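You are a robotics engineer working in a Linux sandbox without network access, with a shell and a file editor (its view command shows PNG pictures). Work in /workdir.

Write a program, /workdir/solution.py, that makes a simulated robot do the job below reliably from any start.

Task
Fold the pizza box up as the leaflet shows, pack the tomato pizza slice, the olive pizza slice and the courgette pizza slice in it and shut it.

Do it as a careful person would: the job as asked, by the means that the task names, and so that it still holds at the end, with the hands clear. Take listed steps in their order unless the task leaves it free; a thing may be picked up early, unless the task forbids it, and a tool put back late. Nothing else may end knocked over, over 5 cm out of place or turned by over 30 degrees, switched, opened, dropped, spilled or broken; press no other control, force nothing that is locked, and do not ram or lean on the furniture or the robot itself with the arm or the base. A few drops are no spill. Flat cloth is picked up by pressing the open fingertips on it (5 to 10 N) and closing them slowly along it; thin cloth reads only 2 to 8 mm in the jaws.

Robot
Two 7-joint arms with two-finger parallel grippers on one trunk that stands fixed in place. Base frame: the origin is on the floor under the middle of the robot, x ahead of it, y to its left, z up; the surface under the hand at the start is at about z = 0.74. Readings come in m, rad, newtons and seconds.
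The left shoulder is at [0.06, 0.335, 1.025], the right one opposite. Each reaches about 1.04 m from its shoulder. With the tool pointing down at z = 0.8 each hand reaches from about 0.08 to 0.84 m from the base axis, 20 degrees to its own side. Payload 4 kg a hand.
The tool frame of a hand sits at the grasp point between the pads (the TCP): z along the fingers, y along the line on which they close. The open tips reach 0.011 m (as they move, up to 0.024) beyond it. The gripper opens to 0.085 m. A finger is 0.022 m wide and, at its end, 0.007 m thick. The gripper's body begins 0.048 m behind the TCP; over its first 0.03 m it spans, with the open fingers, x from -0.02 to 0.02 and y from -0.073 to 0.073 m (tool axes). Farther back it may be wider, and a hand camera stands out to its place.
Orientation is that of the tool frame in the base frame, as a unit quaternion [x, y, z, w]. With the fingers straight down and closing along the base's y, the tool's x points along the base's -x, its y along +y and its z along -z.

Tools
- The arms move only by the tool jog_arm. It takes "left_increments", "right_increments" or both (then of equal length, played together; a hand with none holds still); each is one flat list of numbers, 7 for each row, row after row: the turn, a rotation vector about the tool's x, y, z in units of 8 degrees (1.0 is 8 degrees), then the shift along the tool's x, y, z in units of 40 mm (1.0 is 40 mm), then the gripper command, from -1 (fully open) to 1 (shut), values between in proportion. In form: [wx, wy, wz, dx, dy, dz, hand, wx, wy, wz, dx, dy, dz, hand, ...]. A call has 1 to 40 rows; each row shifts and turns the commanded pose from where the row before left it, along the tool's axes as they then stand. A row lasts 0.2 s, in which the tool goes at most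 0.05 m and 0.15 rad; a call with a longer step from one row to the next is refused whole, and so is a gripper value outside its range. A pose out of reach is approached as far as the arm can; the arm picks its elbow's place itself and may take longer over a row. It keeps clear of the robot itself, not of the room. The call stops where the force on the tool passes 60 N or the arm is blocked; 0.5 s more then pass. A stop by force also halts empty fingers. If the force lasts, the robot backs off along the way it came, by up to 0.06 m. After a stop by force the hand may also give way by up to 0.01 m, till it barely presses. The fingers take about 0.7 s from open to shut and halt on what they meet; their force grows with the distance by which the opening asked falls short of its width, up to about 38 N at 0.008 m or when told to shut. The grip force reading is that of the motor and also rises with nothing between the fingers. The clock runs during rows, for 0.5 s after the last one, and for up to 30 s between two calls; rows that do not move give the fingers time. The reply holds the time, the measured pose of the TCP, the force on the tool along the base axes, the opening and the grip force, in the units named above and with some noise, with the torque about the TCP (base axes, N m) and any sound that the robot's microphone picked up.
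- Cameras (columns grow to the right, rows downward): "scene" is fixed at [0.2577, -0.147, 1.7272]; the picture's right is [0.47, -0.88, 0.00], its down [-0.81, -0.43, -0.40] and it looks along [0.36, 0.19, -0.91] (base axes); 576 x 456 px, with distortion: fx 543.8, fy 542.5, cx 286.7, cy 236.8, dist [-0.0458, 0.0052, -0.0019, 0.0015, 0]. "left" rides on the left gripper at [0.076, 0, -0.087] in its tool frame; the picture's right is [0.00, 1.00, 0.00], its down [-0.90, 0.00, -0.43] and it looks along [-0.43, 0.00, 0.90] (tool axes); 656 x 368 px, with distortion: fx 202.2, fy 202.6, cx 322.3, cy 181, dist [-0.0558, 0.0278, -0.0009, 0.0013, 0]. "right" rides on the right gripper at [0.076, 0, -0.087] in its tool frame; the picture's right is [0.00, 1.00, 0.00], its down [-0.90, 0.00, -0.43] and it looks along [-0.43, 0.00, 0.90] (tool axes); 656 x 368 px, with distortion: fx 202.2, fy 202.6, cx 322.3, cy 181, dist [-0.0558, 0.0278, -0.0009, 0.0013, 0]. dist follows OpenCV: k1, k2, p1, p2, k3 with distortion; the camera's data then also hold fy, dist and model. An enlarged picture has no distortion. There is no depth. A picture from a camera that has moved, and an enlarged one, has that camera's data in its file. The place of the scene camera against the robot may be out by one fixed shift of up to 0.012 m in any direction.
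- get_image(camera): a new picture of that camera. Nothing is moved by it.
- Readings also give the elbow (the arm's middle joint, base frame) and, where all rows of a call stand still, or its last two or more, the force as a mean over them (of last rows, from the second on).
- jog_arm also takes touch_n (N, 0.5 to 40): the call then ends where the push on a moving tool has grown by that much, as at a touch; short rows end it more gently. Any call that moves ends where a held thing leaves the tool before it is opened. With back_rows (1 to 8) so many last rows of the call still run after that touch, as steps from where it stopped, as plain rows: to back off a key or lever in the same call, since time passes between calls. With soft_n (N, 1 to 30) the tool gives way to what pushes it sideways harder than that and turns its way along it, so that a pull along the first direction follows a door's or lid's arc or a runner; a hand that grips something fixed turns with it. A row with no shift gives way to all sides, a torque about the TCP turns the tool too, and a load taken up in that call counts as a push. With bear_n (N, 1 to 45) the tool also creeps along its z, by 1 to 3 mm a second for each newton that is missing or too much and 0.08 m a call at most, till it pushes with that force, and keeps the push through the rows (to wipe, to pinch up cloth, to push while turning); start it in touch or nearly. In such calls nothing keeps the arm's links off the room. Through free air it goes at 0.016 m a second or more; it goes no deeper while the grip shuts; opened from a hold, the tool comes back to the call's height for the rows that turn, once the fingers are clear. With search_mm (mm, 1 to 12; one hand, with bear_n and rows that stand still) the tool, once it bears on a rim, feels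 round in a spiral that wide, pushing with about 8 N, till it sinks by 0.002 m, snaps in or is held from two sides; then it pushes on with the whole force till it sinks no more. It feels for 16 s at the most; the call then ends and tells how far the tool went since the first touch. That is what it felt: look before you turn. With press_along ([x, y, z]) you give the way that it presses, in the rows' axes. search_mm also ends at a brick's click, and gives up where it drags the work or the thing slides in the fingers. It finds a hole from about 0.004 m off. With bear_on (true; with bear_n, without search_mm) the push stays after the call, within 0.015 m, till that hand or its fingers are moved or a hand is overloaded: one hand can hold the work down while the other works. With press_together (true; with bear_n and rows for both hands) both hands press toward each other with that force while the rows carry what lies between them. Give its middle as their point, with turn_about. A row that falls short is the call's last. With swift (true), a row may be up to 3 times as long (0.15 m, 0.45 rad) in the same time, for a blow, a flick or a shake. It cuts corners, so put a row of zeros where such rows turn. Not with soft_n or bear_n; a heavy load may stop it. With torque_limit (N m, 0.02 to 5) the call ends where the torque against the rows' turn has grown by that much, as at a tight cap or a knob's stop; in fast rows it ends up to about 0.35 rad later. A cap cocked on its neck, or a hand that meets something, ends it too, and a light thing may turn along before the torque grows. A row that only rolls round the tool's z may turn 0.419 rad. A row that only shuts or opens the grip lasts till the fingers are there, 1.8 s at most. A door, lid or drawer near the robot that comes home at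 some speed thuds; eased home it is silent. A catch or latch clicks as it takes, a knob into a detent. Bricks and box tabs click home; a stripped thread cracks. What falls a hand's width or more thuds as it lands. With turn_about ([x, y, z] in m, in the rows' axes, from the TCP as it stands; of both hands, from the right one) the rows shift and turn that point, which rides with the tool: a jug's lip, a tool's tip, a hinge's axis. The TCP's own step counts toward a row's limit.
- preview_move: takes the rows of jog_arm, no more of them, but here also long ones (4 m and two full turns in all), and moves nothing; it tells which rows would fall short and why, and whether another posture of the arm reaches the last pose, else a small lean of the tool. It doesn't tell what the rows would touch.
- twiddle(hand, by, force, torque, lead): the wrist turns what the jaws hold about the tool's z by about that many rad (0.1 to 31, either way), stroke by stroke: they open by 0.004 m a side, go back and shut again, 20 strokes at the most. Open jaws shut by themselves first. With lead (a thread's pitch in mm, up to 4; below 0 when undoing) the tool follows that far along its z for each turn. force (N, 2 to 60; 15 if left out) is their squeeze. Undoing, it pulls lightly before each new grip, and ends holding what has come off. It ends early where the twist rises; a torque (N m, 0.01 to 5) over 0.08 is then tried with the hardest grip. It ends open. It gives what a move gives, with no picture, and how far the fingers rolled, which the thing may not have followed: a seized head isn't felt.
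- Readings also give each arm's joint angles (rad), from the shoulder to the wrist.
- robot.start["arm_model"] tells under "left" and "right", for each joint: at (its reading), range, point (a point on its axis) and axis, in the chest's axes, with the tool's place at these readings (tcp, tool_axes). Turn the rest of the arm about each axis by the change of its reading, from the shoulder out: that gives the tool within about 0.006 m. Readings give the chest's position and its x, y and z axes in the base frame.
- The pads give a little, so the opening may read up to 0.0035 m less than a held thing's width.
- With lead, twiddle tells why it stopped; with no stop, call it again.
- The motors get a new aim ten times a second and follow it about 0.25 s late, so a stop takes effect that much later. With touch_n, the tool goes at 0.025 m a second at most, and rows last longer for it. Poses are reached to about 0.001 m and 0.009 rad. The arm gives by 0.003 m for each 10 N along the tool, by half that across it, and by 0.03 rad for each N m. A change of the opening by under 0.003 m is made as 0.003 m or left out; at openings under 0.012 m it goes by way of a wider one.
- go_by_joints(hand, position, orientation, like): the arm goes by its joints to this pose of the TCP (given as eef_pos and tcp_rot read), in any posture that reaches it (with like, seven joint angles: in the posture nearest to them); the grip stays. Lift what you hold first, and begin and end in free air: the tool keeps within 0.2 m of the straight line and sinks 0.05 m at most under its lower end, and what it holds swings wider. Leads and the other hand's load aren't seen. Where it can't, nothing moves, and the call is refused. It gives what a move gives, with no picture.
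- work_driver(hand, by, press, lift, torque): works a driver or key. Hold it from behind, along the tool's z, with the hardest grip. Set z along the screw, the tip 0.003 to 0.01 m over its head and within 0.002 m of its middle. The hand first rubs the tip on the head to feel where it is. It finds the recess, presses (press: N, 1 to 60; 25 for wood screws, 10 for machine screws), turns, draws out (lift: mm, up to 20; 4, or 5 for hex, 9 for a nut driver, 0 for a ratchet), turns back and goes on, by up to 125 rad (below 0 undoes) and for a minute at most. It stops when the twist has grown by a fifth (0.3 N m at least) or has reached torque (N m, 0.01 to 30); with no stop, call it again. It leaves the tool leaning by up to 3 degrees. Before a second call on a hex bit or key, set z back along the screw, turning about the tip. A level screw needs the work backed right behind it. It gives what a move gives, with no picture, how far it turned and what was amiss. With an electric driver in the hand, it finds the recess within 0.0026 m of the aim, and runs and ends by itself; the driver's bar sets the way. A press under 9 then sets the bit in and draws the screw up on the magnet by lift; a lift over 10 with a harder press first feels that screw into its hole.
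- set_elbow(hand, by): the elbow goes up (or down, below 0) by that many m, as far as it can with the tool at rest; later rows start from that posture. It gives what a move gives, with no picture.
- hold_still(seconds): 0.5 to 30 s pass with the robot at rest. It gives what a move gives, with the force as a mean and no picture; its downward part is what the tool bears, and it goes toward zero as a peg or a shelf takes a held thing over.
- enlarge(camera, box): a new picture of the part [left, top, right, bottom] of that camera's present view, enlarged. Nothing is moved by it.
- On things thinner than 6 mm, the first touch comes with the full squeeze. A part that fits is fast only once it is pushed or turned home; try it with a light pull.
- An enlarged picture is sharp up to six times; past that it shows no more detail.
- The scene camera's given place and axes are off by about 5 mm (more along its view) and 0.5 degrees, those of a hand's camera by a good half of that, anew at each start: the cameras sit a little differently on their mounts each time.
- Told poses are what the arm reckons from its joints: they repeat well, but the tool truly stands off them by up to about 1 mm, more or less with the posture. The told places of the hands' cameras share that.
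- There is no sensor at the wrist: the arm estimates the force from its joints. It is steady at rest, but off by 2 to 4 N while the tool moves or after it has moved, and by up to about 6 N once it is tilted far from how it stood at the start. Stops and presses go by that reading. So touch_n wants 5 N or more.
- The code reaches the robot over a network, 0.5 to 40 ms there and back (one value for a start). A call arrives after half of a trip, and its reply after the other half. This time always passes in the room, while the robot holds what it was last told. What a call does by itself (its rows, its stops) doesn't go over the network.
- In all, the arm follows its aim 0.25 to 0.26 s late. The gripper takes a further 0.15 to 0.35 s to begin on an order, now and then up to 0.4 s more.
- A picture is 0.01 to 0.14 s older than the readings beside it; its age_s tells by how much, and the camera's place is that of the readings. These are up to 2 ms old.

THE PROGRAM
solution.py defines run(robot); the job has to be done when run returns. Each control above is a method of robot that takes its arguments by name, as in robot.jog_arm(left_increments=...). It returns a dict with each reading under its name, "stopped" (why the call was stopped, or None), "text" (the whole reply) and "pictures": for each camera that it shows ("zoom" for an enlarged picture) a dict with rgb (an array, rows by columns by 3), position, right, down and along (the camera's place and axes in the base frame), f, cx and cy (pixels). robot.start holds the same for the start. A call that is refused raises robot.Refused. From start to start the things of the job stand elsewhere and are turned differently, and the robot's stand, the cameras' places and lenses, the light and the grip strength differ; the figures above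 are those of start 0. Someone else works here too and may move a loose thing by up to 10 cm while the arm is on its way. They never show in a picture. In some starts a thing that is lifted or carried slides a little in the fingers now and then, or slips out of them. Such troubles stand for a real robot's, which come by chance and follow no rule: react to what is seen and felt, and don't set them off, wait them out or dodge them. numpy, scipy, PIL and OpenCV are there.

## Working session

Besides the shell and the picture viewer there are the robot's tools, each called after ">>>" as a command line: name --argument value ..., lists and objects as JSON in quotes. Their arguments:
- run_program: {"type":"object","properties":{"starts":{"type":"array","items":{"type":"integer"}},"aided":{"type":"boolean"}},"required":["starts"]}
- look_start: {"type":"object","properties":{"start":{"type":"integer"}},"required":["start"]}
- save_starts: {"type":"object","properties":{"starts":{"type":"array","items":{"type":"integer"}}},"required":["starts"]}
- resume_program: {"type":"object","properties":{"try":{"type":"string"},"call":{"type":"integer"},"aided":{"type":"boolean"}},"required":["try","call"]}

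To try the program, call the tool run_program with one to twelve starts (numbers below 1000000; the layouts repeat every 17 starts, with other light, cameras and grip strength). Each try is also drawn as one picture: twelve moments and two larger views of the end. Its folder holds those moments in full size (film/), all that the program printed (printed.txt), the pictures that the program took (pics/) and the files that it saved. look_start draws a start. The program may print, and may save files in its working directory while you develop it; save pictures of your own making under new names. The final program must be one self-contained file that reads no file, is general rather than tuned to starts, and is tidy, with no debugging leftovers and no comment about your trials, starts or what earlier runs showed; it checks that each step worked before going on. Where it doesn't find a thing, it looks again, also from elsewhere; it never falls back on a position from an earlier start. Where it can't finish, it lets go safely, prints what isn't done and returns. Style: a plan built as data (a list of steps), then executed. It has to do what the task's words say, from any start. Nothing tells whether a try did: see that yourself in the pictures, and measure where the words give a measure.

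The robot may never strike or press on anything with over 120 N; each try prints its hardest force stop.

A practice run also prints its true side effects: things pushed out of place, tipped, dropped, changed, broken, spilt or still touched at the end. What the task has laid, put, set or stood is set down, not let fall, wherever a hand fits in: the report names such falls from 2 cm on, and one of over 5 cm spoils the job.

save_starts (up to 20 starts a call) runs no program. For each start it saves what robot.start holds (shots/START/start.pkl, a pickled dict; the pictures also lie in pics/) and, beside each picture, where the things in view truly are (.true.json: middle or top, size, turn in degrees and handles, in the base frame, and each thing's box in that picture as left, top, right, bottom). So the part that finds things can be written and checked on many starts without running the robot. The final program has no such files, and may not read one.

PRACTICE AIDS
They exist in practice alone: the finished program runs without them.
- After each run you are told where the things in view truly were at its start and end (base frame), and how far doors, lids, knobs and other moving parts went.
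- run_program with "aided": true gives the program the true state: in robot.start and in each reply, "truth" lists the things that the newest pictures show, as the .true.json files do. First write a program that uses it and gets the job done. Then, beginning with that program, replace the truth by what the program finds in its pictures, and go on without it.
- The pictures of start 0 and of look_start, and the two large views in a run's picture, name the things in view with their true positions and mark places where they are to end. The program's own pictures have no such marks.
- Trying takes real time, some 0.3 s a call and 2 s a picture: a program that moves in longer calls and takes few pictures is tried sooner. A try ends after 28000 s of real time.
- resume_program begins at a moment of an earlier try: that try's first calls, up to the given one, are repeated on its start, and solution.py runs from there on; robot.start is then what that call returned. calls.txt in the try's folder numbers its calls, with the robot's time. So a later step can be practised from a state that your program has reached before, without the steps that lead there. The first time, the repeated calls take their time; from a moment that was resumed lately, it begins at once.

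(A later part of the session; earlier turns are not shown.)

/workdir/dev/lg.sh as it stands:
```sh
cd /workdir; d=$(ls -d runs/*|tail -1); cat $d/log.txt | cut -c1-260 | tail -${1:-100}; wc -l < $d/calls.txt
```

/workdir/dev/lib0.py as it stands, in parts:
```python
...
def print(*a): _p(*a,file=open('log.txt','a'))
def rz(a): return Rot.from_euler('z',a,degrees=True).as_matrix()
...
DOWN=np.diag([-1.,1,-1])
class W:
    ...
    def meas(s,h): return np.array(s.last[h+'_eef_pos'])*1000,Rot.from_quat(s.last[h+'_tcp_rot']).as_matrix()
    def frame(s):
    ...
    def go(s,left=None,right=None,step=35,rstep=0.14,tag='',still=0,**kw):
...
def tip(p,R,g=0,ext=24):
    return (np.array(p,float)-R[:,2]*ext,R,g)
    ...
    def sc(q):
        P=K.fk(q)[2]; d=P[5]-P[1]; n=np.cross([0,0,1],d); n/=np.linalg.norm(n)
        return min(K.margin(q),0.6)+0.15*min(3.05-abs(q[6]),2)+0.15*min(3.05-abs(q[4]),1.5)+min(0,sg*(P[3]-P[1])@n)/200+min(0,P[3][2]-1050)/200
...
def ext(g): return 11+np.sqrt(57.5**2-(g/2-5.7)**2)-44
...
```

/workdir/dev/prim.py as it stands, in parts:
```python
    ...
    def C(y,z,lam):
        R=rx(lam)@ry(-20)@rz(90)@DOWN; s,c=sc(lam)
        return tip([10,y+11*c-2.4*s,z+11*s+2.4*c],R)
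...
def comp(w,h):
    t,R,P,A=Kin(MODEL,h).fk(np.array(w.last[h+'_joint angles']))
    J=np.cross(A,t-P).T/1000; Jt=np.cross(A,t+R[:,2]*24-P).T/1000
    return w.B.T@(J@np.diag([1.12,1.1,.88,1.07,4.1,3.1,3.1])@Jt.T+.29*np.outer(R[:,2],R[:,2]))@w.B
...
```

```bash
cd /workdir; cat dev/e32.py; for s in 28 3 5; do echo == $s; grep -E "p\.|h\.p" runs/046_start$s/log.txt | cut -c1-200; done
```

```text
def run(robot):
    w=W(robot); w.frame(); w.lenient=1
    pickle.dump({k:v for k,v in robot.start.items()},open('start.pkl','wb'))
    w.go(right=[tip([0,-330,230],w.B.T@DOWN,85)],left=[tip([40,120,230],w.B.T@DOWN,85)],still=2); w.pic('left','l')
    w.go(left=[tip([0,160,200],rz(-90)@DOWN,85)],still=2); w.pic('left','l')
    joints(w,'left',tip([-30,60,200],rz(180)@DOWN,85)); w.pic('left','l')
    w.go(left=[tip([0,330,200],rz(180)@DOWN,0)],still=2); w.pic('left','l')
    w.go(right=[tip([0,-100,200],DOWN,85)],still=2); w.pic('right','r')
    joints(w,'right',tip([0,-120,200],rz(90)@DOWN,85)); w.pic('right','r'); w.pic('scene','s')
    w.frame(); yaw=np.degrees(np.arctan2(w.B[1,0],w.B[0,0]))
    RL=rz(-90)@DOWN; RR=rx(10)@rz(90)@DOWN
    joints(w,'left',tip([0,307,80],RL)); joints(w,'right',tip([0,-163,80],RR))
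    P=lambda z:dict(left=[tip([0,307,z],RL)],right=[tip([0,-163,z+1.5],RR)])
    w.go(**P(20),still=3); w.go(**P(4),step=6); w.go(**P(-2),step=3,still=2,tag='press')
    cen=w.C+w.B@[0,70,0]; cen1=cen+[np.clip(545-cen[0],-40,40),15,0]; n=14; ways={'left':[],'right':[]}
    for i in range(1,n+1):
        B=rz(yaw+(3-yaw)*i/n); C=cen+(cen1-cen)*i/n-B@[0,70,0]
        for h,((p,R,g),) in P(-2).items(): ways[h].append((w.B.T@(C+B@p-w.C),w.B.T@B@R,0))
    w.go(**ways,step=20,still=2,tag='drag'); print('aim',C)
    w.frame(); w.go(**P(120),step=15,tag='up',still=2); w.frame(); w.pic('left','l'); w.pic('right','r'); w.lenient=0
    RH=rx(45)@rz(-90)@DOWN
    joints(w,'left',tip([-165,10,200],DOWN))
    joints(w,'right',tip([0,-25,100],RH))
    hold2(w,'right',(0,-25),RH,22,11)
    panel2(w,'left',[-91.5,-5,0],[-1,0,0],51.5,DOWN,159,7)
    w.pic('left','l'); w.pic('right','r')
    w.go(left=[tip([-120,90,170],DOWN),tip([150,90,170],DOWN)],tag='cross'); w.frame()
    panel2(w,'left',[91.5,5,0],[1,0,0],51.5,DOWN,164,7)
    w.pic('left','l'); w.pic('right','r'); w.pic('scene','s')
== 28
80 h.press22 r: e5.9,1.5,17.2 r1.2 F-1.0,-1.4,20.8  | box=559,239,2.0,0
82 p.above l: e-0.8,0.0,0.2 F-0.6,-0.9,-0.5  | 
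83 p.down l: e0.0,-0.5,2.0 F-0.7,0.2,4.2  | 
84 p.in l: e-8.1,-0.3,0.2 r1.0 F-15.7,0.8,3.9 r: e14.4,-1.2,19.8 r2.3 F6.1,-1.7,22.2  | 
87 p.lift l: e-0.1,0.1,0.5 F-1.5,-0.2,-0.1 r: e14.0,-1.0,19.6 r2.1 F5.5,-2.6,22.0  | 
90 p.lift l: e0.6,-0.6,0.4 F-0.7,-0.1,-1.5 r: e11.3,-0.3,18.9 r1.8 F3.6,-1.9,21.5  | 
93 p.rel l: e-0.2,-1.2,0.1 F-0.5,-0.6,-0.8 r: e5.5,1.4,17.2 r1.3 F-0.7,-1.5,20.1  | 
97 p.80 l: e-0.3,-0.4,-0.1 F-0.5,-0.1,-0.5  | 
111 p.up l: e-0.2,-0.8,0.5 F-0.6,-0.9,-0.9  | 
116 p.above l: e1.0,-1.1,1.0 F-0.6,-0.8,0.0  | 
117 p.down l: e0.7,-0.4,1.8 F-0.9,1.1,1.5  | 
118 p.in l: e7.9,0.4,6.7 r1.3 F14.4,-0.2,3.9 r: e-3.7,3.4,14.2 r1.0 F-9.8,-1.0,19.4  | 
121 p.lift l: e0.0,-0.9,0.3 F-1.4,-0.5,-0.8 r: e-3.3,3.3,14.3 r1.0 F-9.9,-2.0,20.2  | box=558,239,3.0,0
124 p.lift l: e0.0,-0.4,0.6 F-0.0,-0.6,-0.5 r: e-0.5,2.5,15.1 r1.0 F-7.5,-2.0,20.0  | 
127 p.rel l: e0.1,-0.8,0.7 F0.5,0.4,-0.9 r: e5.2,0.9,16.9 r1.2 F-2.8,-2.4,20.5  | 
130 p.80 l: e-0.2,-0.5,0.6 F0.2,-1.0,-0.9  | 
145 p.up l: e0.6,-0.8,-0.8 F-0.3,0.1,-1.5  | 
== 3
95 h.press22 r: e4.2,2.1,16.5 r1.7 F2.5,-0.7,18.4  | 
97 p.above l: e-0.6,-0.5,-0.2 F-1.0,0.1,-0.2  | 
98 p.down l: e-0.7,-0.2,1.7 F0.7,1.9,5.4  | 
100 p.in l: e-8.0,-0.1,0.2 r1.2 F-15.1,2.1,3.8 r: e11.5,-0.3,18.5 r2.0 F9.8,-2.0,19.2  | 
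102 p.lift l: e-0.1,-0.9,0.0 F-1.6,0.6,-1.1 r: e11.0,-0.1,18.4 r2.1 F9.4,-2.2,19.5  | 
105 p.lift l: e-0.9,-0.2,0.3 F-0.6,-0.3,-0.4 r: e8.8,0.6,17.7 r1.9 F6.5,-2.3,19.6  | 
108 p.rel l: e-1.1,0.0,0.3 F0.5,-0.2,0.0 r: e4.0,2.2,16.5 r1.5 F1.4,-1.8,19.2  | 
112 p.80 l: e-0.2,0.3,0.1 F-1.5,-0.1,0.1  | 
126 p.up l: e-0.4,0.2,0.8 F1.8,0.4,-0.5  | 
130 p.above l: e0.7,1.0,0.3 F-0.1,0.4,-0.9  | 
132 p.down l: e0.1,0.5,1.9 F-1.4,1.5,2.9  | 
133 p.in l: e6.9,2.4,5.9 r1.2 F15.1,2.2,3.4 r: e-3.8,4.2,14.6 r1.3 F-7.3,-1.4,19.4  | box=507,231,7.0,0
136 p.lift l: e-0.4,-0.4,1.0 F-0.1,-0.1,-0.7 r: e-3.4,4.1,14.7 r1.3 F-7.1,-1.6,19.5  | 
139 p.lift l: e-0.1,0.5,0.5 F2.2,1.9,0.7 r: e-1.1,3.4,15.3 r1.3 F-4.0,-1.2,18.8  | 
142 p.rel l: e-0.2,0.6,1.0 F0.1,0.4,0.8 r: e3.6,1.7,16.5 r1.3 F1.0,-0.9,19.0  | 
145 p.80 l: e0.3,0.4,0.9 F-0.6,-1.5,0.4  | 
160 p.up l: e-0.1,1.3,0.0 F0.5,0.5,0.2  | 
== 5
69 h.press22 r: e5.8,1.9,17.0 r1.3 F0.0,-2.0,22.0  | 
71 p.above l: e-0.6,-0.0,0.0 F-0.4,-1.2,2.6  | 
72 p.down l: e0.1,0.0,2.0 F-0.7,-1.6,5.9  | 
74 p.in l: e-7.6,-0.5,-0.6 r1.2 F-13.7,-0.9,8.8 r: e14.8,-0.5,19.7 r2.4 F9.9,-0.8,22.0  | 
77 p.lift l: e-8.5,-0.2,-3.6 r1.4 F-14.7,-0.6,-0.5 r: e14.3,-0.4,19.5 r2.4 F8.8,-1.9,22.6  | ls=17.5
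80 p.lift l: e-6.6,-0.7,1.8 r0.8 F-14.7,1.3,9.1 r: e11.6,0.4,18.7 r2.1 F7.5,-0.1,21.7  | ls=48.8
83 p.rel l: e-0.5,-1.1,0.0 F0.1,-0.6,2.7 r: e6.1,2.4,17.1 r1.5 F1.3,-0.6,21.1  | ls=21.9
86 p.80 l: e-1.1,-0.8,0.6 F-4.4,0.7,2.9  | ls=81.8
101 p.up l: e0.7,-1.0,-0.2 F-0.9,-0.9,0.1  | 
106 p.above l: e-20.5,-1.5,-0.6 F0.3,-0.9,2.4  | 
107 p.down l: e-20.9,-1.4,4.7 F-2.7,-2.8,8.1  | 
109 p.in l: e-15.4,0.3,10.2 r1.0 F5.5,0.0,13.0 r: e-2.8,5.0,14.5 r0.9 F-6.7,-0.3,21.6  | 
112 p.lift l: e-20.8,-1.2,-0.7 F-0.8,-0.2,1.5 r: e-2.4,4.8,14.6 r0.8 F-6.9,-0.5,21.8  | 
115 p.lift l: e-20.3,-0.9,-0.3 F1.0,0.4,2.1 r: e0.2,3.9,15.4 r1.0 F-3.3,1.0,20.5  | 
118 p.rel l: e-20.5,-1.2,0.3 F0.6,-0.6,2.1 r: e5.8,2.3,17.2 r1.3 F1.0,-0.9,21.1  | ls=90.1
121 p.80 l: e-20.6,-0.8,0.1 F-1.0,-1.6,0.1  | 
135 p.up l: e-21.2,-1.4,0.3 F-1.0,-1.9,1.0  | 
```

```bash
cd /workdir; cat > dev/e34.py <<'E'
def run(robot):
    w=W(robot); w.frame()
    p,RH=w.cmd['right']; p=w.B.T@(p-w.C); RH=w.B.T@RH; CH=comp(w,'right')
    H=lambda f=np.zeros(3):[(p-CH@f,RH,0)]
    O=np.array([-91.5,-5,0]);u=np.array([-1.,0,0]);L=51.5;h='left'; R=DOWN
    def ang(): return w.T['pizza box left side']['now']
    for F,A,Fz in ((15,[2,4],3),(15,[2,4,6,8],3),(15,[2,4,6,8,10,12],3),(15,list(np.arange(.5,12.1,.5)),3),(15,list(np.arange(1,12.1,1)),3),(12,list(np.arange(.5,20.1,.5)),3)):
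        T=lambda a,z:tip(O+u*(a+11)+Z*z,R)
        w.go(left=[T(L+8,15),T(L+8,8)],right=H()); w.go(left=[T(L+8,-2)],step=5,tag=f'== F{F} {A[:2]} {A[-1]}',still=2); C=comp(w,h)
        def P(a,f): s,c=sc(a); p=T(L*c,L*s); k=min(a/3,1); return (p[0]-C@(f*(u*c+Z*s)+Fz*(u*s-Z*c)*k+Z*4*(1-k)),R)
        w.go(left=[P(0,F)],right=H(-u*max(0,F-6)),step=5,tag='in',still=2)
        w.go(left=[P(a,F) for a in A],step=16,tag='lift',still=2)
        m=w.B.T@(w.meas(h)[0]+24*w.meas(h)[1][:,2]-11*w.meas(h)[1][:,0]-w.C); print('   corner',m,ang())
        w.go(left=[T(L+8,10)],right=H(),step=5,still=2,tag='off'); w.frame()
E
sh dev/mk.sh e34 046_start28 26; cat dev/mk.sh
```

```text
cd /workdir; cat dev/lib0.py dev/kin.py dev/prim.py dev/$1.py > solution.py
[ -n "$2" ] && python3 - $2 $3 >> solution.py <<'P'
import sys,glob,pickle
d=glob.glob(f'runs/{sys.argv[1]}*')[0]
t=[float(l.split()[1]) for l in open(d+'/calls.txt') if l.split()[0]==sys.argv[2]][0]
f=open(d+'/data.pkl','rb')
while 1:
    try: e=pickle.load(f)
    except EOFError: break
    if e[1]['clock']<=t+.05: b=e
print('CMD=',{h:(p.tolist(),R.tolist()) for h,(p,R) in b[2].items()},'#',b[0])
P
true
```

>>> resume_program --try "046_start28" --call 26 --aided true

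```text
start 28: the program ran to its end; ended at 141 s after 31 calls; force stops 0; side effects: pizza box is still touched; picture: runs/048_start28/film.png
truly, at the start (base frame, m): pizza box middle [0.589, 0.225, 0.741], turned 0.0 degrees; tomato pizza slice middle [0.524, -0.095, 0.762], turned -154.0 degrees; pizza box inside top [0.589, 0.227, 0.743], turned 0.0 degrees; olive pizza slice middle [0.555, -0.167, 0.762], turned -160.0 degrees; courgette pizza slice middle [0.585, -0.239, 0.762], turned -160.0 degrees; pizza box left side middle [0.472, 0.225, 0.741], turned to 0.0 degrees (shut 90.0, open 0.0); pizza box left front ear middle [0.473, 0.117, 0.741], turned to -0.0 degrees (shut 90.0, open 0.0); pizza board middle [0.555, -0.167, 0.746], turned -157.0 degrees; pizza box left back ear middle [0.472, 0.332, 0.741], turned to 0.0 degrees (shut 90.0, open 0.0); pizza box front wall middle [0.59, 0.118, 0.741], turned to -0.0 degrees (shut 90.0, open 0.0); pizza box wall top middle [0.59, 0.089, 0.741], turned to -0.0 degrees (shut 90.0, open 0.0); pizza box inner wall middle [0.59, 0.061, 0.741], turned to -0.0 degrees (shut 90.0, open 0.0); pizza box back wall middle [0.589, 0.333, 0.741], turned to -0.0 degrees (shut 90.0, open 0.0); pizza box left lid wing middle [0.482, 0.438, 0.741], turned to 0.0 degrees (shut 90.0, open 0.0); pizza box right side middle [0.707, 0.226, 0.741], turned to 0.0 degrees (shut 90.0, open 0.0); pizza box right front ear middle [0.707, 0.118, 0.741], turned to -0.0 degrees (shut 90.0, open 0.0)
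truly, at the end (base frame, m): pizza box middle [0.563, 0.24, 0.741], turned 1.0 degrees; tomato pizza slice middle [0.524, -0.095, 0.762], turned -154.0 degrees; pizza box inside top [0.563, 0.241, 0.743], turned 1.0 degrees; olive pizza slice middle [0.555, -0.167, 0.762], turned -160.0 degrees; courgette pizza slice middle [0.585, -0.239, 0.762], turned -160.0 degrees; pizza box left side middle [0.446, 0.237, 0.742], turned to 0.0 degrees (shut 90.0, open 0.0); pizza box front wall middle [0.565, 0.132, 0.742], turned to 0.1 degrees (shut 90.0, open 0.0); pizza box wall top middle [0.566, 0.103, 0.742], turned to -0.0 degrees (shut 90.0, open 0.0); pizza box left front ear middle [0.448, 0.13, 0.742], turned to 0.0 degrees (shut 90.0, open 0.0); pizza box inner wall middle [0.567, 0.075, 0.742], turned to 0.0 degrees (shut 90.0, open 0.0); pizza box left back ear middle [0.444, 0.344, 0.742], turned to 0.0 degrees (shut 90.0, open 0.0); pizza box right side middle [0.68, 0.242, 0.742], turned to 0.0 degrees (shut 90.0, open 0.0); pizza box right front ear middle [0.682, 0.135, 0.742], turned to 0.0 degrees (shut 90.0, open 0.0); pizza box back wall middle [0.561, 0.347, 0.741], turned to 0.0 degrees (shut 90.0, open 0.0); pizza box right back ear middle [0.678, 0.349, 0.742], turned to 0.0 degrees (shut 90.0, open 0.0); pizza box left lid wing middle [0.452, 0.45, 0.742], turned to 0.0 degrees (shut 90.0, open 0.0)
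truly, parts that move: pizza box left side turns from 90 (shut) to 0 (open) degrees: 0 at the start, 0 to 12 on the way, 0 at the end; pizza box left front ear turns from 90 (shut) to 0 (open) degrees: -0 at the start, -0 to -0 on the way, 0 at the end; pizza box left back ear turns from 90 (shut) to 0 (open) degrees: 0 at the start, 0 to 0 on the way, 0 at the end; pizza box front wall turns from 90 (shut) to 0 (open) degrees: -0 at the start, -0 to 0.1 on the way, 0.1 at the end; pizza box wall top turns from 90 (shut) to 0 (open) degrees: -0 at the start, -0 to -0 on the way, -0 at the end; pizza box inner wall turns from 90 (shut) to 0 (open) degrees: -0 at the start, -0 to -0 on the way, 0 at the end; pizza box back wall turns from 90 (shut) to 0 (open) degrees: -0 at the start, -0 to -0 on the way, 0 at the end; pizza box left lid wing turns from 90 (shut) to 0 (open) degrees: 0 at the start, 0 to 0 on the way, 0 at the end
```

```bash
cd /workdir; sh dev/lg.sh 90
```

```text
82  l: e-1.2,-0.2,0.2 F-0.3,-1.1,-0.6 r: e5.8,1.6,17.2 r1.2 F-1.1,-1.3,20.6  | box=559,239,2.0,0
83 == F15 [2, 4] 4 l: e-0.2,0.5,1.8 F-1.2,-0.4,2.6  | 
85 in l: e-8.0,-0.3,0.0 r1.2 F-14.7,1.6,3.8 r: e15.1,-1.2,19.8 r2.2 F8.8,-0.3,21.2  | 
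86 lift l: e-8.4,0.0,-2.1 r1.4 F-15.2,-0.6,-1.2  | ls=4.4
   corner [-142.    -5.1    3.8] 4.4
88 off l: e-0.5,0.0,0.8 F-0.8,-1.3,-0.5 r: e5.9,1.6,16.9 r1.2 F-0.9,-2.1,20.1  | ls=0.7
89  l: e-0.6,-0.3,0.7 F-0.7,-0.1,-0.6 r: e5.9,1.6,16.9 r1.2 F-1.0,-1.9,19.9  | 
90 == F15 [2, 4] 8 l: e0.1,0.5,2.0 F-0.1,0.4,2.6  | 
92 in l: e-7.9,-0.2,-0.1 r1.2 F-15.0,0.3,3.6 r: e14.7,-1.0,19.6 r2.2 F8.2,-1.0,20.0  | ls=0.6
94 lift l: e-8.4,0.4,-2.5 r1.4 F-15.3,-1.2,-1.8  | ls=8.3
   corner [-141.7   -4.6    6.5] 8.3
95 off l: e-0.5,0.5,0.4 F-0.1,0.8,-0.9 r: e6.0,1.6,17.3 r1.2 F-0.2,-2.1,19.3  | ls=0
96  l: e-0.6,0.1,0.5 F-1.0,-0.4,-1.1 r: e5.9,1.2,17.3 r1.2 F-0.4,-1.9,19.3  | 
98 == F15 [2, 4] 12 l: e-0.3,0.3,1.9 F-1.1,-0.5,3.5  | 
99 in l: e-7.9,0.0,0.1 r1.2 F-14.1,-0.1,4.5 r: e14.8,-1.2,20.0 r2.1 F6.5,-3.5,20.9  | 
101 lift l: e-7.7,0.7,-2.1 r1.3 F-14.3,0.3,-1.6  | ls=11.4 box=560,239,2.0,0
   corner [-140.5   -4.2   10.1] 11.4
103 off l: e-0.2,0.2,0.8 F0.6,-0.3,-0.6 r: e6.2,1.4,17.3 r1.3 F-0.5,-2.5,19.0  | ls=0
105  l: e0.3,0.6,0.8 F-0.2,-0.6,-0.4 r: e5.2,1.3,17.3 r1.4 F-1.5,-3.9,19.5  | 
106 == F15 [np.float64(0.5), np.float64(1.0)] 12.0 l: e1.2,1.3,2.0 F-0.3,1.2,4.9  | 
108 in l: e-8.1,0.6,-0.1 r1.3 F-17.6,0.1,3.8 r: e13.9,-1.3,19.9 r2.4 F6.9,-2.4,20.7  | 
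114 lift l: e-7.0,1.4,-2.1 r1.4 F-15.4,1.0,-1.1  | ls=11.3 box=561,239,2.0,0
   corner [-139.8   -3.5   10. ] 11.3
116 off l: e0.6,0.2,0.7 F-1.0,-1.0,-0.9 r: e5.4,1.1,17.3 r1.4 F-1.7,-3.1,20.4  | ls=0
117  l: e-0.2,0.5,0.5 F-1.0,0.1,-0.4 r: e4.3,1.1,17.3 r1.2 F-3.8,-4.0,20.4  | 
118 == F15 [np.float64(1.0), np.float64(2.0)] 12.0 l: e-0.4,0.5,1.8 F-1.6,1.4,4.0  | 
120 in l: e-8.0,0.4,-0.0 r1.3 F-16.9,-0.2,4.3 r: e13.1,-1.3,19.9 r2.2 F5.5,-3.4,20.8  | 
123 lift l: e-7.5,1.1,-1.8 r1.3 F-14.6,0.7,-1.5  | ls=12.0 box=562,239,1.0,0
   corner [-140.3   -3.8   10.4] 12.0
125 off l: e0.1,0.2,0.7 F-1.2,-0.7,-0.1 r: e4.6,1.3,16.9 r1.4 F-1.8,-1.4,19.1  | ls=0
126  l: e-0.3,0.3,0.5 F0.5,-0.6,-0.5 r: e4.0,1.4,16.9 r1.2 F-3.4,-2.8,19.8  | 
127 == F12 [np.float64(0.5), np.float64(1.0)] 20.0 l: e0.5,0.9,2.0 F0.1,1.1,2.8  | 
129 in l: e-6.1,0.4,0.2 r0.9 F-11.3,-0.1,2.6 r: e9.9,-0.2,18.7 r1.8 F0.9,-3.7,21.2  | 
139 lift l: e-0.0,0.1,0.4 F-1.3,0.6,0.2  | box=563,240,1.0,0
   corner [-132.3   -4.7   18.9] 0.0
140 off l: e0.0,0.0,0.9 F-1.1,-0.1,-1.4 r: e4.3,1.5,16.9 r1.3 F-2.8,-2.1,20.0  | 
57
```

```bash
cd /workdir; cat > dev/e34.py <<'E'
def run(robot):
    w=W(robot); w.frame()
    p,RH=w.cmd['right']; p=w.B.T@(p-w.C); RH=w.B.T@RH; CH=comp(w,'right')
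    H=lambda f=np.zeros(3):[(p-CH@f,RH,0)]
    O=np.array([-91.5,-5,0]);u=np.array([-1.,0,0]);L=51.5;h='left'; R=DOWN
    def ang(): return w.T['pizza box left side']['now']
    for F,Fz,Fd in ((15,3,4),(15,3,14),(20,3,4)):
        T=lambda a,z:tip(O+u*(a+11)+Z*z,R)
        w.go(left=[T(L+8,15),T(L+8,8)],right=H()); w.go(left=[T(L+8,-2)],step=5,tag=f'== F{F} {Fd}',still=2); C=comp(w,h); print(C*10)
        def P(a,f): s,c=sc(a); p=T(L*c,L*s); k=min(a/3,1); return (p[0]-C@(f*(u*c+Z*s)+Fz*(u*s-Z*c)*k+Z*4*(1-k)),R)
        w.go(left=[P(0,F),(P(0,F)[0]-C@Z*(Fd-4),R)],right=H(-u*max(0,F-7)+Z*3),step=5,tag='in',still=2)
        for A in [[0,2,4],[6,8,10]]+[[a] for a in range(11,26)]:
            w.go(left=[P(a,F) for a in A],step=16,tag=f'{A[-1]}',still=3)
            m=w.B.T@(w.meas(h)[0]+24*w.meas(h)[1][:,2]-11*w.meas(h)[1][:,0]-w.C); s,c=sc(ang())
            print('   corner',m,ang(),'dz',round(m[2]-1.5-L*s+1.5*c,2),w.B.T@w.last['left_mean force'])
            if ang()<2: break
        w.go(left=[T(L+8,10)],right=H(),step=5,still=2,tag='off'); w.frame()
        if ang()>2: break
E
sh dev/mk.sh e34 046_start28 26
```

```text
(no output)
```

>>> resume_program --try "046_start28" --call 26 --aided true

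```text
start 28: the program ran to its end; ended at 131 s after 35 calls; force stops 0; side effects: pizza box is still touched; picture: runs/049_start28/film.png
truly, at the start (base frame, m): pizza box middle [0.589, 0.225, 0.741], turned 0.0 degrees; tomato pizza slice middle [0.524, -0.095, 0.762], turned -154.0 degrees; pizza box inside top [0.589, 0.227, 0.743], turned 0.0 degrees; olive pizza slice middle [0.555, -0.167, 0.762], turned -160.0 degrees; courgette pizza slice middle [0.585, -0.239, 0.762], turned -160.0 degrees; pizza box left side middle [0.472, 0.225, 0.741], turned to 0.0 degrees (shut 90.0, open 0.0); pizza box left front ear middle [0.473, 0.117, 0.741], turned to -0.0 degrees (shut 90.0, open 0.0); pizza board middle [0.555, -0.167, 0.746], turned -157.0 degrees; pizza box left back ear middle [0.472, 0.332, 0.741], turned to 0.0 degrees (shut 90.0, open 0.0); pizza box front wall middle [0.59, 0.118, 0.741], turned to -0.0 degrees (shut 90.0, open 0.0); pizza box wall top middle [0.59, 0.089, 0.741], turned to -0.0 degrees (shut 90.0, open 0.0); pizza box inner wall middle [0.59, 0.061, 0.741], turned to -0.0 degrees (shut 90.0, open 0.0); pizza box back wall middle [0.589, 0.333, 0.741], turned to -0.0 degrees (shut 90.0, open 0.0); pizza box left lid wing middle [0.482, 0.438, 0.741], turned to 0.0 degrees (shut 90.0, open 0.0); pizza box right side middle [0.707, 0.226, 0.741], turned to 0.0 degrees (shut 90.0, open 0.0); pizza box right front ear middle [0.707, 0.118, 0.741], turned to -0.0 degrees (shut 90.0, open 0.0)
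truly, at the end (base frame, m): pizza box middle [0.56, 0.239, 0.741], turned 2.0 degrees; tomato pizza slice middle [0.524, -0.095, 0.762], turned -154.0 degrees; pizza box inside top [0.559, 0.241, 0.743], turned 2.0 degrees; olive pizza slice middle [0.555, -0.167, 0.762], turned -160.0 degrees; courgette pizza slice middle [0.585, -0.239, 0.762], turned -160.0 degrees; pizza box left side middle [0.443, 0.235, 0.745], turned to 8.4 degrees (shut 90.0, open 0.0); pizza box front wall middle [0.563, 0.132, 0.742], turned to 0.0 degrees (shut 90.0, open 0.0); pizza box wall top middle [0.564, 0.103, 0.742], turned to -0.0 degrees (shut 90.0, open 0.0); pizza box left front ear middle [0.447, 0.128, 0.745], turned to 0.0 degrees (shut 90.0, open 0.0); pizza box inner wall middle [0.565, 0.075, 0.742], turned to 0.0 degrees (shut 90.0, open 0.0); pizza box left back ear middle [0.439, 0.342, 0.745], turned to 0.0 degrees (shut 90.0, open 0.0); pizza box right side middle [0.677, 0.243, 0.742], turned to 0.0 degrees (shut 90.0, open 0.0); pizza box right front ear middle [0.68, 0.136, 0.742], turned to 0.0 degrees (shut 90.0, open 0.0); pizza box back wall middle [0.556, 0.346, 0.741], turned to 0.0 degrees (shut 90.0, open 0.0); pizza box right back ear middle [0.673, 0.35, 0.742], turned to 0.0 degrees (shut 90.0, open 0.0); pizza box left lid wing middle [0.445, 0.448, 0.742], turned to 0.0 degrees (shut 90.0, open 0.0)
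truly, parts that move: pizza box left side turns from 90 (shut) to 0 (open) degrees: 0 at the start, 0 to 23.5 on the way, 8.4 at the end; pizza box left front ear turns from 90 (shut) to 0 (open) degrees: -0 at the start, -0 to -0 on the way, 0 at the end; pizza box left back ear turns from 90 (shut) to 0 (open) degrees: 0 at the start, 0 to 0 on the way, 0 at the end; pizza box front wall turns from 90 (shut) to 0 (open) degrees: -0 at the start, -0 to -0 on the way, 0 at the end; pizza box wall top turns from 90 (shut) to 0 (open) degrees: -0 at the start, -0 to -0 on the way, -0 at the end; pizza box inner wall turns from 90 (shut) to 0 (open) degrees: -0 at the start, -0 to -0 on the way, 0 at the end; pizza box back wall turns from 90 (shut) to 0 (open) degrees: -0 at the start, -0 to -0 on the way, 0 at the end; pizza box left lid wing turns from 90 (shut) to 0 (open) degrees: 0 at the start, 0 to 0 on the way, 0 at the end
```

```bash
cd /workdir; sh dev/lg.sh 120 | cut -c1-110
```

```text
82  l: e-1.1,0.1,0.2 F-0.4,-1.1,-0.6 r: e5.8,1.6,17.2 r1.2 F-1.1,-1.6,20.9  | box=559,239,2.0,0
83 == F15 4 l: e-0.3,0.3,1.8 F-0.4,0.3,3.4  | 
[[ 6.3  0.   1.1]
 [ 0.   6.  -0.5]
 [ 1.2 -0.5  4.1]]
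85 in l: e-8.0,-0.2,0.0 r1.2 F-14.0,1.9,3.9 r: e14.9,-0.7,21.9 r2.3 F8.0,-1.4,23.9  | 
87 4 l: e-8.6,0.2,-2.0 r1.4 F-14.9,-1.5,-2.0  | ls=4.7
   corner [-142.2   -4.9    3.9] 4.7 dz -0.28 [-14.9  -1.4  -1.9]
88 10 l: e-8.4,0.3,-1.8 r1.3 F-14.0,-0.9,-2.5  | ls=10.2
   corner [-141.5   -4.7    8.9] 10.2 dz -0.28 [-14.2  -1.2  -2.4]
90 11 l: e-8.3,0.3,-1.6 r1.3 F-14.1,-0.3,-2.2  | ls=11.2
   corner [-141.2   -4.7    9.8] 11.2 dz -0.27 [-14.   -0.4  -2.2]
91 12 l: e-8.2,0.5,-1.5 r1.3 F-14.1,0.0,-1.1  | ls=12.1
   corner [-141.    -4.4   10.7] 12.1 dz -0.16 [-14.   -0.   -1.4]
92 13 l: e-8.2,0.3,-1.9 r1.4 F-14.8,0.7,-1.4  | ls=12.8
   corner [-140.8   -4.7   11. ] 12.8 dz -0.4 [-14.7   0.7  -1.4]
94 14 l: e-8.2,0.3,-2.5 r1.4 F-14.8,0.7,-1.3  | 
   corner [-140.7   -4.6   11.1] 12.8 dz -0.3 [-14.8   0.8  -1.4]
95 15 l: e-8.3,0.4,-2.3 r1.4 F-14.9,0.6,-1.6  | ls=14.0
   corner [-140.6   -4.5   12.1] 14.0 dz -0.36 [-14.8   0.6  -1.6]
96 16 l: e-8.3,0.4,-2.5 r1.4 F-15.0,0.7,-1.8  | ls=14.6
   corner [-140.4   -4.5   12.6] 14.6 dz -0.39 [-15.    0.7  -1.7]
98 17 l: e-8.1,0.4,-2.2 r1.4 F-14.9,1.0,-1.5  | ls=15.2
   corner [-140.    -4.4   13.7] 15.2 dz 0.19 [-14.8   1.   -1.5]
99 18 l: e-0.0,0.3,0.7 F-0.0,-1.1,-0.3  | ls=0
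   corner [-131.2   -4.6   17.6] 0.0 dz 17.58 [-0.7 -1.  -0.1]
101 off l: e-0.3,0.0,0.8 F-0.5,-0.8,-0.4 r: e6.3,1.8,17.2 r1.2 F-0.2,-2.5,20.8  | 
102  l: e-0.5,0.1,0.1 F-0.1,0.8,-0.1 r: e6.2,1.4,17.2 r1.2 F0.0,-2.1,20.6  | 
103 == F15 14 l: e-0.6,0.6,1.9 F0.1,0.9,4.1  | 
[[ 6.3  0.   1.1]
 [-0.   6.  -0.5]
 [ 1.2 -0.5  4.1]]
105 in l: e-6.9,-0.3,4.0 r0.7 F-14.8,0.8,12.5 r: e14.7,-0.9,21.8 r2.3 F8.0,-1.8,24.5  | 
107 4 l: e-8.2,0.5,-2.5 r1.4 F-16.7,0.6,-1.0  | ls=4.2
   corner [-141.9   -4.6    3.4] 4.2 dz -0.33 [-16.6   0.4  -1. ]
109 10 l: e-8.3,0.6,-1.4 r1.2 F-15.1,-0.4,-2.3  | ls=10.4
   corner [-141.3   -4.4    9.3] 10.4 dz -0.04 [-15.2  -0.4  -2.2]
110 11 l: e-8.1,0.5,-1.5 r1.2 F-14.6,-0.3,-2.2  | ls=11.6
   corner [-141.    -4.5    9.9] 11.6 dz -0.5 [-14.5  -0.3  -2.2]
111 12 l: e-8.2,0.4,-2.3 r1.2 F-14.5,-0.2,-2.1  | 
   corner [-140.9   -4.5    9.9] 11.6 dz -0.5 [-14.5  -0.2  -2.2]
113 13 l: e-8.0,0.7,-1.9 r1.2 F-14.3,-0.3,-2.3  | ls=12.6
   corner [-140.6   -4.3   11.1] 12.6 dz -0.19 [-14.3  -0.3  -2.3]
114 14 l: e-8.2,0.5,-1.8 r1.3 F-14.7,1.4,-2.2  | ls=13.5
   corner [-140.6   -4.4   11.9] 13.5 dz -0.2 [-14.6   1.4  -2.2]
115 15 l: e-8.2,0.6,-1.9 r1.3 F-13.9,-0.4,-2.3  | ls=14.5
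   corner [-140.4   -4.4   12.6] 14.5 dz -0.38 [-14.   -0.5  -2.3]
117 16 l: e-8.0,0.6,-2.1 r1.3 F-14.5,0.6,-1.9  | ls=15.3
   corner [-140.    -4.3   13.2] 15.3 dz -0.48 [-14.4   0.6  -2. ]
118 17 l: e-8.1,0.4,-1.9 r1.3 F-14.2,0.8,-1.8  | ls=16.3
   corner [-139.9   -4.5   14.1] 16.3 dz -0.45 [-14.2   0.8  -1.8]
119 18 l: e-8.0,0.6,-1.7 r1.3 F-14.1,0.9,-1.9  | ls=17.3
   corner [-139.6   -4.3   15. ] 17.3 dz -0.42 [-14.1   0.9  -2. ]
121 19 l: e-7.9,0.7,-1.5 r1.3 F-13.7,0.7,-1.4  | ls=18.4
   corner [-139.3   -4.2   16. ] 18.4 dz -0.37 [-13.7   0.7  -1.5]
122 20 l: e-8.1,0.7,-2.0 r1.3 F-13.8,0.8,-1.2  | ls=18.5
   corner [-139.2   -4.2   16.2] 18.5 dz -0.25 [-13.7   0.7  -1.3]
123 21 l: e-7.9,0.5,-1.8 r1.3 F-13.7,0.7,-0.1  | ls=19.8
   corner [-138.7   -4.3   17.1] 19.8 dz -0.47 [-13.7   0.6  -0.2]
125 22 l: e-7.5,0.6,-1.2 r1.2 F-14.2,1.0,-0.6  | ls=21.4
   corner [-138.1   -4.2   18.5] 21.4 dz -0.41 [-14.1   1.   -0.6]
126 23 l: e-7.8,0.6,-1.8 r1.2 F-14.1,1.0,-0.5  | ls=21.5
   corner [-138.1   -4.2   18.6] 21.5 dz -0.39 [-14.1   1.   -0.5]
127 24 l: e-7.7,0.6,-0.8 r1.2 F-13.6,2.0,0.4  | ls=23.5
   corner [-137.7   -4.1   20.3] 23.5 dz -0.37 [-13.6   1.9   0.1]
129 25 l: e-8.0,0.6,-1.4 r1.2 F-13.5,1.9,0.4  | box=560,239,2.0,0
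   corner [-137.7   -4.1   20.4] 23.5 dz -0.27 [-13.5   1.9   0.3]
130 off l: e-0.4,-0.0,0.8 F0.9,-0.1,-0.9 r: e6.6,1.4,17.1 r1.2 F-0.2,-2.7,21.3  | ls=8.4
61
```

```bash
cd /workdir
cat >> dev/prim.py <<'E'
def lift3(w,h,O,u,L,R0,F,A,g=30,dbg=0):
    O=np.array(O,float);u=np.array(u,float); v=np.cross(Z,u)
    T=lambda a,z:tip(O+u*(a+11)+Z*z,R0); b=g/2+7
    def G(r,z,psi,rho,f=np.zeros(3)):
        M=Rot.from_rotvec(u*np.radians(rho)).as_matrix()@rz(psi); c=[M@(-11*u+s*b*v) for s in(1,-1)]
        return tip(O+u*(r-min(c[0]@u,c[1]@u))+Z*(z-c[0]@Z)-C@f,M@R0,g,ext(g))
    C=np.zeros((3,3))
    w.go(**{h:[G(L+8,60,5,0),G(L+8,8,5,0)]},tag='p.above')
    w.go(**{h:[G(L+8,-2,5,0)]},step=5,tag='p.down')
    C=comp(w,h)
    def P(a,f=F,psi=-5): s,c=sc(a); k=min(a/3,1); return G(L*c,L*s,psi,min(a,8)*.7,f*(u*c+Z*s)+3*(u*s-Z*c)*k+Z*8*(1-k))
    hh,H=w.H; k=max(0,F-6)
    w.go(**{h:[P(0,psi=5)],hh:H(-u*k)},step=5,tag='p.in',still=2)
    w.go(**{h:[P(a,psi=5) for a in(1,2,4,6,8)]},tag='p.8',still=2)
    w.go(**{h:[P(8,psi=p) for p in (2.5,0,-2.5,-5)]},tag='p.walk',still=2)
    for B in (A[:len(A)//2],A[len(A)//2:]):
        w.go(**{h:[P(a) for a in B],hh:[H(-u*k*sc(a)[1])[0] for a in B]},step=16,tag='p.lift',still=2)
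    w.go(**{h:[P(A[-1]*.75,F*.5),P(A[-1]*.5,0),T(L+5,12),T(L+5,3)],hh:H()},step=6,tag='p.rel',still=2)
    return T
E
cat > dev/e35.py <<'E'
def run(robot):
    w=W(robot); w.frame()
    p,RH=w.cmd['right']; p=w.B.T@(p-w.C); RH=w.B.T@RH; CH=comp(w,'right')
    w.H=('right',lambda f=np.zeros(3):[(p-CH@f,RH,0)])
    T=lift3(w,'left',[-91.5,-5,0],[-1,0,0],51.5,DOWN,11,list(range(10,20,2))+list(range(20,51,3)))
    w.go(left=[T(60,100),tip([-120,90,170],DOWN),tip([150,90,170],DOWN)],tag='cross'); w.frame()
    T=lift3(w,'left',[91.5,5,0],[1,0,0],51.5,DOWN,11,list(range(10,20,2))+list(range(20,51,3)))
    w.go(left=[T(60,100),tip([150,200,100],DOWN)],tag='cross'); w.frame()
    T=lift3(w,'left',[87,220,0],[1,0,0],43.4,DOWN,9,list(range(10,20,2))+list(range(20,31,3)))
E
sh dev/mk.sh e35 046_start28 26
```

```text
(no output)
```

>>> resume_program --try "046_start28" --call 26 --aided true

```text
start 28: the program ran to its end; ended at 131 s after 26 calls; force stops 0; side effects: pizza box is still touched; picture: runs/050_start28/film.png
truly, at the start (base frame, m): pizza box middle [0.589, 0.225, 0.741], turned 0.0 degrees; tomato pizza slice middle [0.524, -0.095, 0.762], turned -154.0 degrees; pizza box inside top [0.589, 0.227, 0.743], turned 0.0 degrees; olive pizza slice middle [0.555, -0.167, 0.762], turned -160.0 degrees; courgette pizza slice middle [0.585, -0.239, 0.762], turned -160.0 degrees; pizza box left side middle [0.472, 0.225, 0.741], turned to 0.0 degrees (shut 90.0, open 0.0); pizza box left front ear middle [0.473, 0.117, 0.741], turned to -0.0 degrees (shut 90.0, open 0.0); pizza board middle [0.555, -0.167, 0.746], turned -157.0 degrees; pizza box left back ear middle [0.472, 0.332, 0.741], turned to 0.0 degrees (shut 90.0,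 open 0.0); pizza box front wall middle [0.59, 0.118, 0.741], turned to -0.0 degrees (shut 90.0, open 0.0); pizza box wall top middle [0.59, 0.089, 0.741], turned to -0.0 degrees (shut 90.0, open 0.0); pizza box inner wall middle [0.59, 0.061, 0.741], turned to -0.0 degrees (shut 90.0, open 0.0); pizza box back wall middle [0.589, 0.333, 0.741], turned to -0.0 degrees (shut 90.0, open 0.0); pizza box left lid wing middle [0.482, 0.438, 0.741], turned to 0.0 degrees (shut 90.0, open 0.0); pizza box right side middle [0.707, 0.226, 0.741], turned to 0.0 degrees (shut 90.0, open 0.0); pizza box right front ear middle [0.707, 0.118, 0.741], turned to -0.0 degrees (shut 90.0, open 0.0)
truly, at the end (base frame, m): pizza box middle [0.555, 0.24, 0.741], turned 5.0 degrees; tomato pizza slice middle [0.524, -0.095, 0.762], turned -154.0 degrees; pizza box inside top [0.554, 0.241, 0.743], turned 5.0 degrees; olive pizza slice middle [0.555, -0.167, 0.762], turned -160.0 degrees; courgette pizza slice middle [0.585, -0.239, 0.762], turned -160.0 degrees; pizza box right lid wing middle [0.643, 0.461, 0.742], turned to 1.3 degrees (shut 90.0, open 0.0); pizza box front wall middle [0.564, 0.133, 0.742], turned to 0.0 degrees (shut 90.0, open 0.0); pizza box wall top middle [0.566, 0.104, 0.742], turned to -0.0 degrees (shut 90.0, open 0.0); pizza box right back ear middle [0.661, 0.356, 0.75], turned to 0.0 degrees (shut 90.0, open 0.0); pizza box left side middle [0.44, 0.23, 0.751], turned to 21.2 degrees (shut 90.0, open 0.0); pizza box inner wall middle [0.569, 0.076, 0.742], turned to 0.0 degrees (shut 90.0, open 0.0); pizza box right side middle [0.67, 0.25, 0.75], turned to 20.3 degrees (shut 90.0, open 0.0); pizza box left front ear middle [0.449, 0.123, 0.751], turned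 to 0.0 degrees (shut 90.0, open 0.0); pizza box right front ear middle [0.679, 0.142, 0.75], turned to 0.0 degrees (shut 90.0, open 0.0); pizza box back wall middle [0.546, 0.347, 0.741], turned to -0.0 degrees (shut 90.0, open 0.0); pizza box lid middle [0.537, 0.448, 0.741], turned to 0.0 degrees (shut 90.0, open 0.0)
truly, parts that move: pizza box left side turns from 90 (shut) to 0 (open) degrees: 0 at the start, 0 to 47.7 on the way, 21.2 at the end; pizza box left front ear turns from 90 (shut) to 0 (open) degrees: -0 at the start, -0 to -0 on the way, 0 at the end; pizza box left back ear turns from 90 (shut) to 0 (open) degrees: 0 at the start, 0 to 0 on the way, 0 at the end; pizza box front wall turns from 90 (shut) to 0 (open) degrees: -0 at the start, -0 to -0 on the way, 0 at the end; pizza box wall top turns from 90 (shut) to 0 (open) degrees: -0 at the start, -0 to -0 on the way, -0 at the end; pizza box inner wall turns from 90 (shut) to 0 (open) degrees: -0 at the start, -0 to -0 on the way, 0 at the end; pizza box back wall turns from 90 (shut) to 0 (open) degrees: -0 at the start, -0 to 5 on the way, -0 at the end; pizza box left lid wing turns from 90 (shut) to 0 (open) degrees: 0 at the start, 0 to 0 on the way, 0 at the end
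```

```bash
cd /workdir; sh dev/lg.sh 120 | cut -c1-150
```

```text
82 p.above l: e-0.7,-0.1,-0.1 F-0.6,-0.8,-0.5 o30.0/0.0  | box=559,239,2.0,0
83 p.down l: e-0.1,0.2,1.7 F-1.4,0.3,4.7 o30.0/0.3  | 
84 p.in l: e-4.8,-0.6,1.9 F-10.7,-1.0,7.3 o30.0/0.2 r: e10.6,0.1,18.7 r1.8 F5.4,0.7,19.9  | 
86 p.8 l: e-5.7,-0.5,-1.8 r1.0 F-8.6,-0.2,-1.9 o29.5/0.1  | ls=7.5
88 p.walk l: e-5.9,1.2,-1.8 r1.2 F-9.7,0.7,-1.9 o30.0/1.6  | ls=7.8
90 p.lift l: e-6.6,1.1,-2.2 r1.0 F-11.5,1.0,-1.4 o30.0/0.7 r: e10.2,0.3,18.5 r1.8 F5.0,0.4,20.1  | ls=23.6
93 p.lift l: e-6.4,1.0,0.4 r0.8 F-13.1,2.6,4.9 o30.0/0.7 r: e9.0,0.6,18.2 r1.7 F3.9,0.6,20.3  | ls=47.7
96 p.rel l: e-0.4,-0.2,0.2 F-0.1,-0.6,-0.1 r: e5.9,1.6,17.2 r1.2 F-0.5,-0.9,21.0  | ls=21.3
99 cross l: e-0.4,0.3,-0.9 F-0.3,-1.5,-0.9  | 
101 p.above l: e-0.3,0.5,-0.1 F-0.5,-1.3,-1.2 o30.0/0.1  | 
102 p.down l: e-0.1,0.3,1.9 F-1.3,1.2,2.6 o30.0/0.1  | 
104 p.in l: e6.4,1.8,8.7 r1.0 F8.9,0.5,9.2 o30.0/0.7 r: e1.0,3.0,15.7 r1.1 F-4.2,0.4,20.7  | 
106 p.8 l: e4.0,3.0,0.8 F6.7,0.9,-1.3 o30.0/0.0  | rs=6.9 box=558,239,3.0,0
108 p.walk l: e4.0,1.5,0.5 F6.4,-1.2,-2.0 o30.0/0.6  | rs=6.6
110 p.lift l: e5.3,2.7,0.9 r1.1 F10.6,-0.5,-1.1 o30.0/0.1 r: e0.9,3.0,15.9 r0.9 F-4.7,-1.0,20.9  | ls=21.2 rs=21.6 box=557,239,3.0,0
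113 p.lift l: e6.9,2.0,5.3 r1.2 F11.4,-0.2,5.3 o30.0/0.1 r: e2.1,2.7,16.3 r1.1 F-3.2,-1.1,21.6  | rs=46.2
115 p.rel l: e0.3,0.6,-0.7 F-1.4,-0.5,-0.8 r: e5.3,1.8,17.3 r1.1 F-1.1,-1.3,21.6  | rs=20.4
118 cross l: e-0.2,1.3,-0.6 F0.1,-0.3,-1.0  | 
119 p.above l: e-0.4,0.7,-0.2 F-0.9,0.0,-0.3 o30.0/0.0  | 
120 p.down l: e0.3,1.0,1.8 F-0.4,-0.4,3.0 o30.0/0.1  | 
122 p.in l: e5.4,1.2,8.1 r0.9 F7.1,-0.5,7.5 o30.0/0.8 r: e3.7,2.1,16.4 r1.3 F-2.5,-1.7,21.1  | 
124 p.8 l: e0.8,1.7,-0.2 F2.6,-0.2,-0.6 o30.0/0.3  | bw=1.1 l=0.8 box=556,239,4.0,0
126 p.walk l: e0.1,0.4,-0.1 F2.3,-2.0,-0.6 o30.0/0.5  | bw=0.8 l=0.7 rlw=0.5
127 p.lift l: e0.5,1.4,-1.0 F3.7,0.1,-1.0 o30.0/0.1 r: e3.2,2.3,16.2 r1.3 F-2.4,-1.5,20.8  | bw=2.3 rlw=1.1 rs=20.3 box=555,240,4.0,0
129 p.lift l: e1.1,2.1,0.1 F3.7,0.5,-1.2 o29.5/0.1 r: e3.1,2.4,16.3 r1.3 F-3.1,-1.3,20.9  | bw=5.0 l=1.9 rlw=2.3 box=555,240,5.0,0
131 p.rel l: e-0.4,1.0,0.2 F0.5,-0.1,0.6 r: e5.5,1.6,16.9 r1.3 F-0.2,-0.8,20.6  | bw=0 l=0 rlw=1.3
52
```

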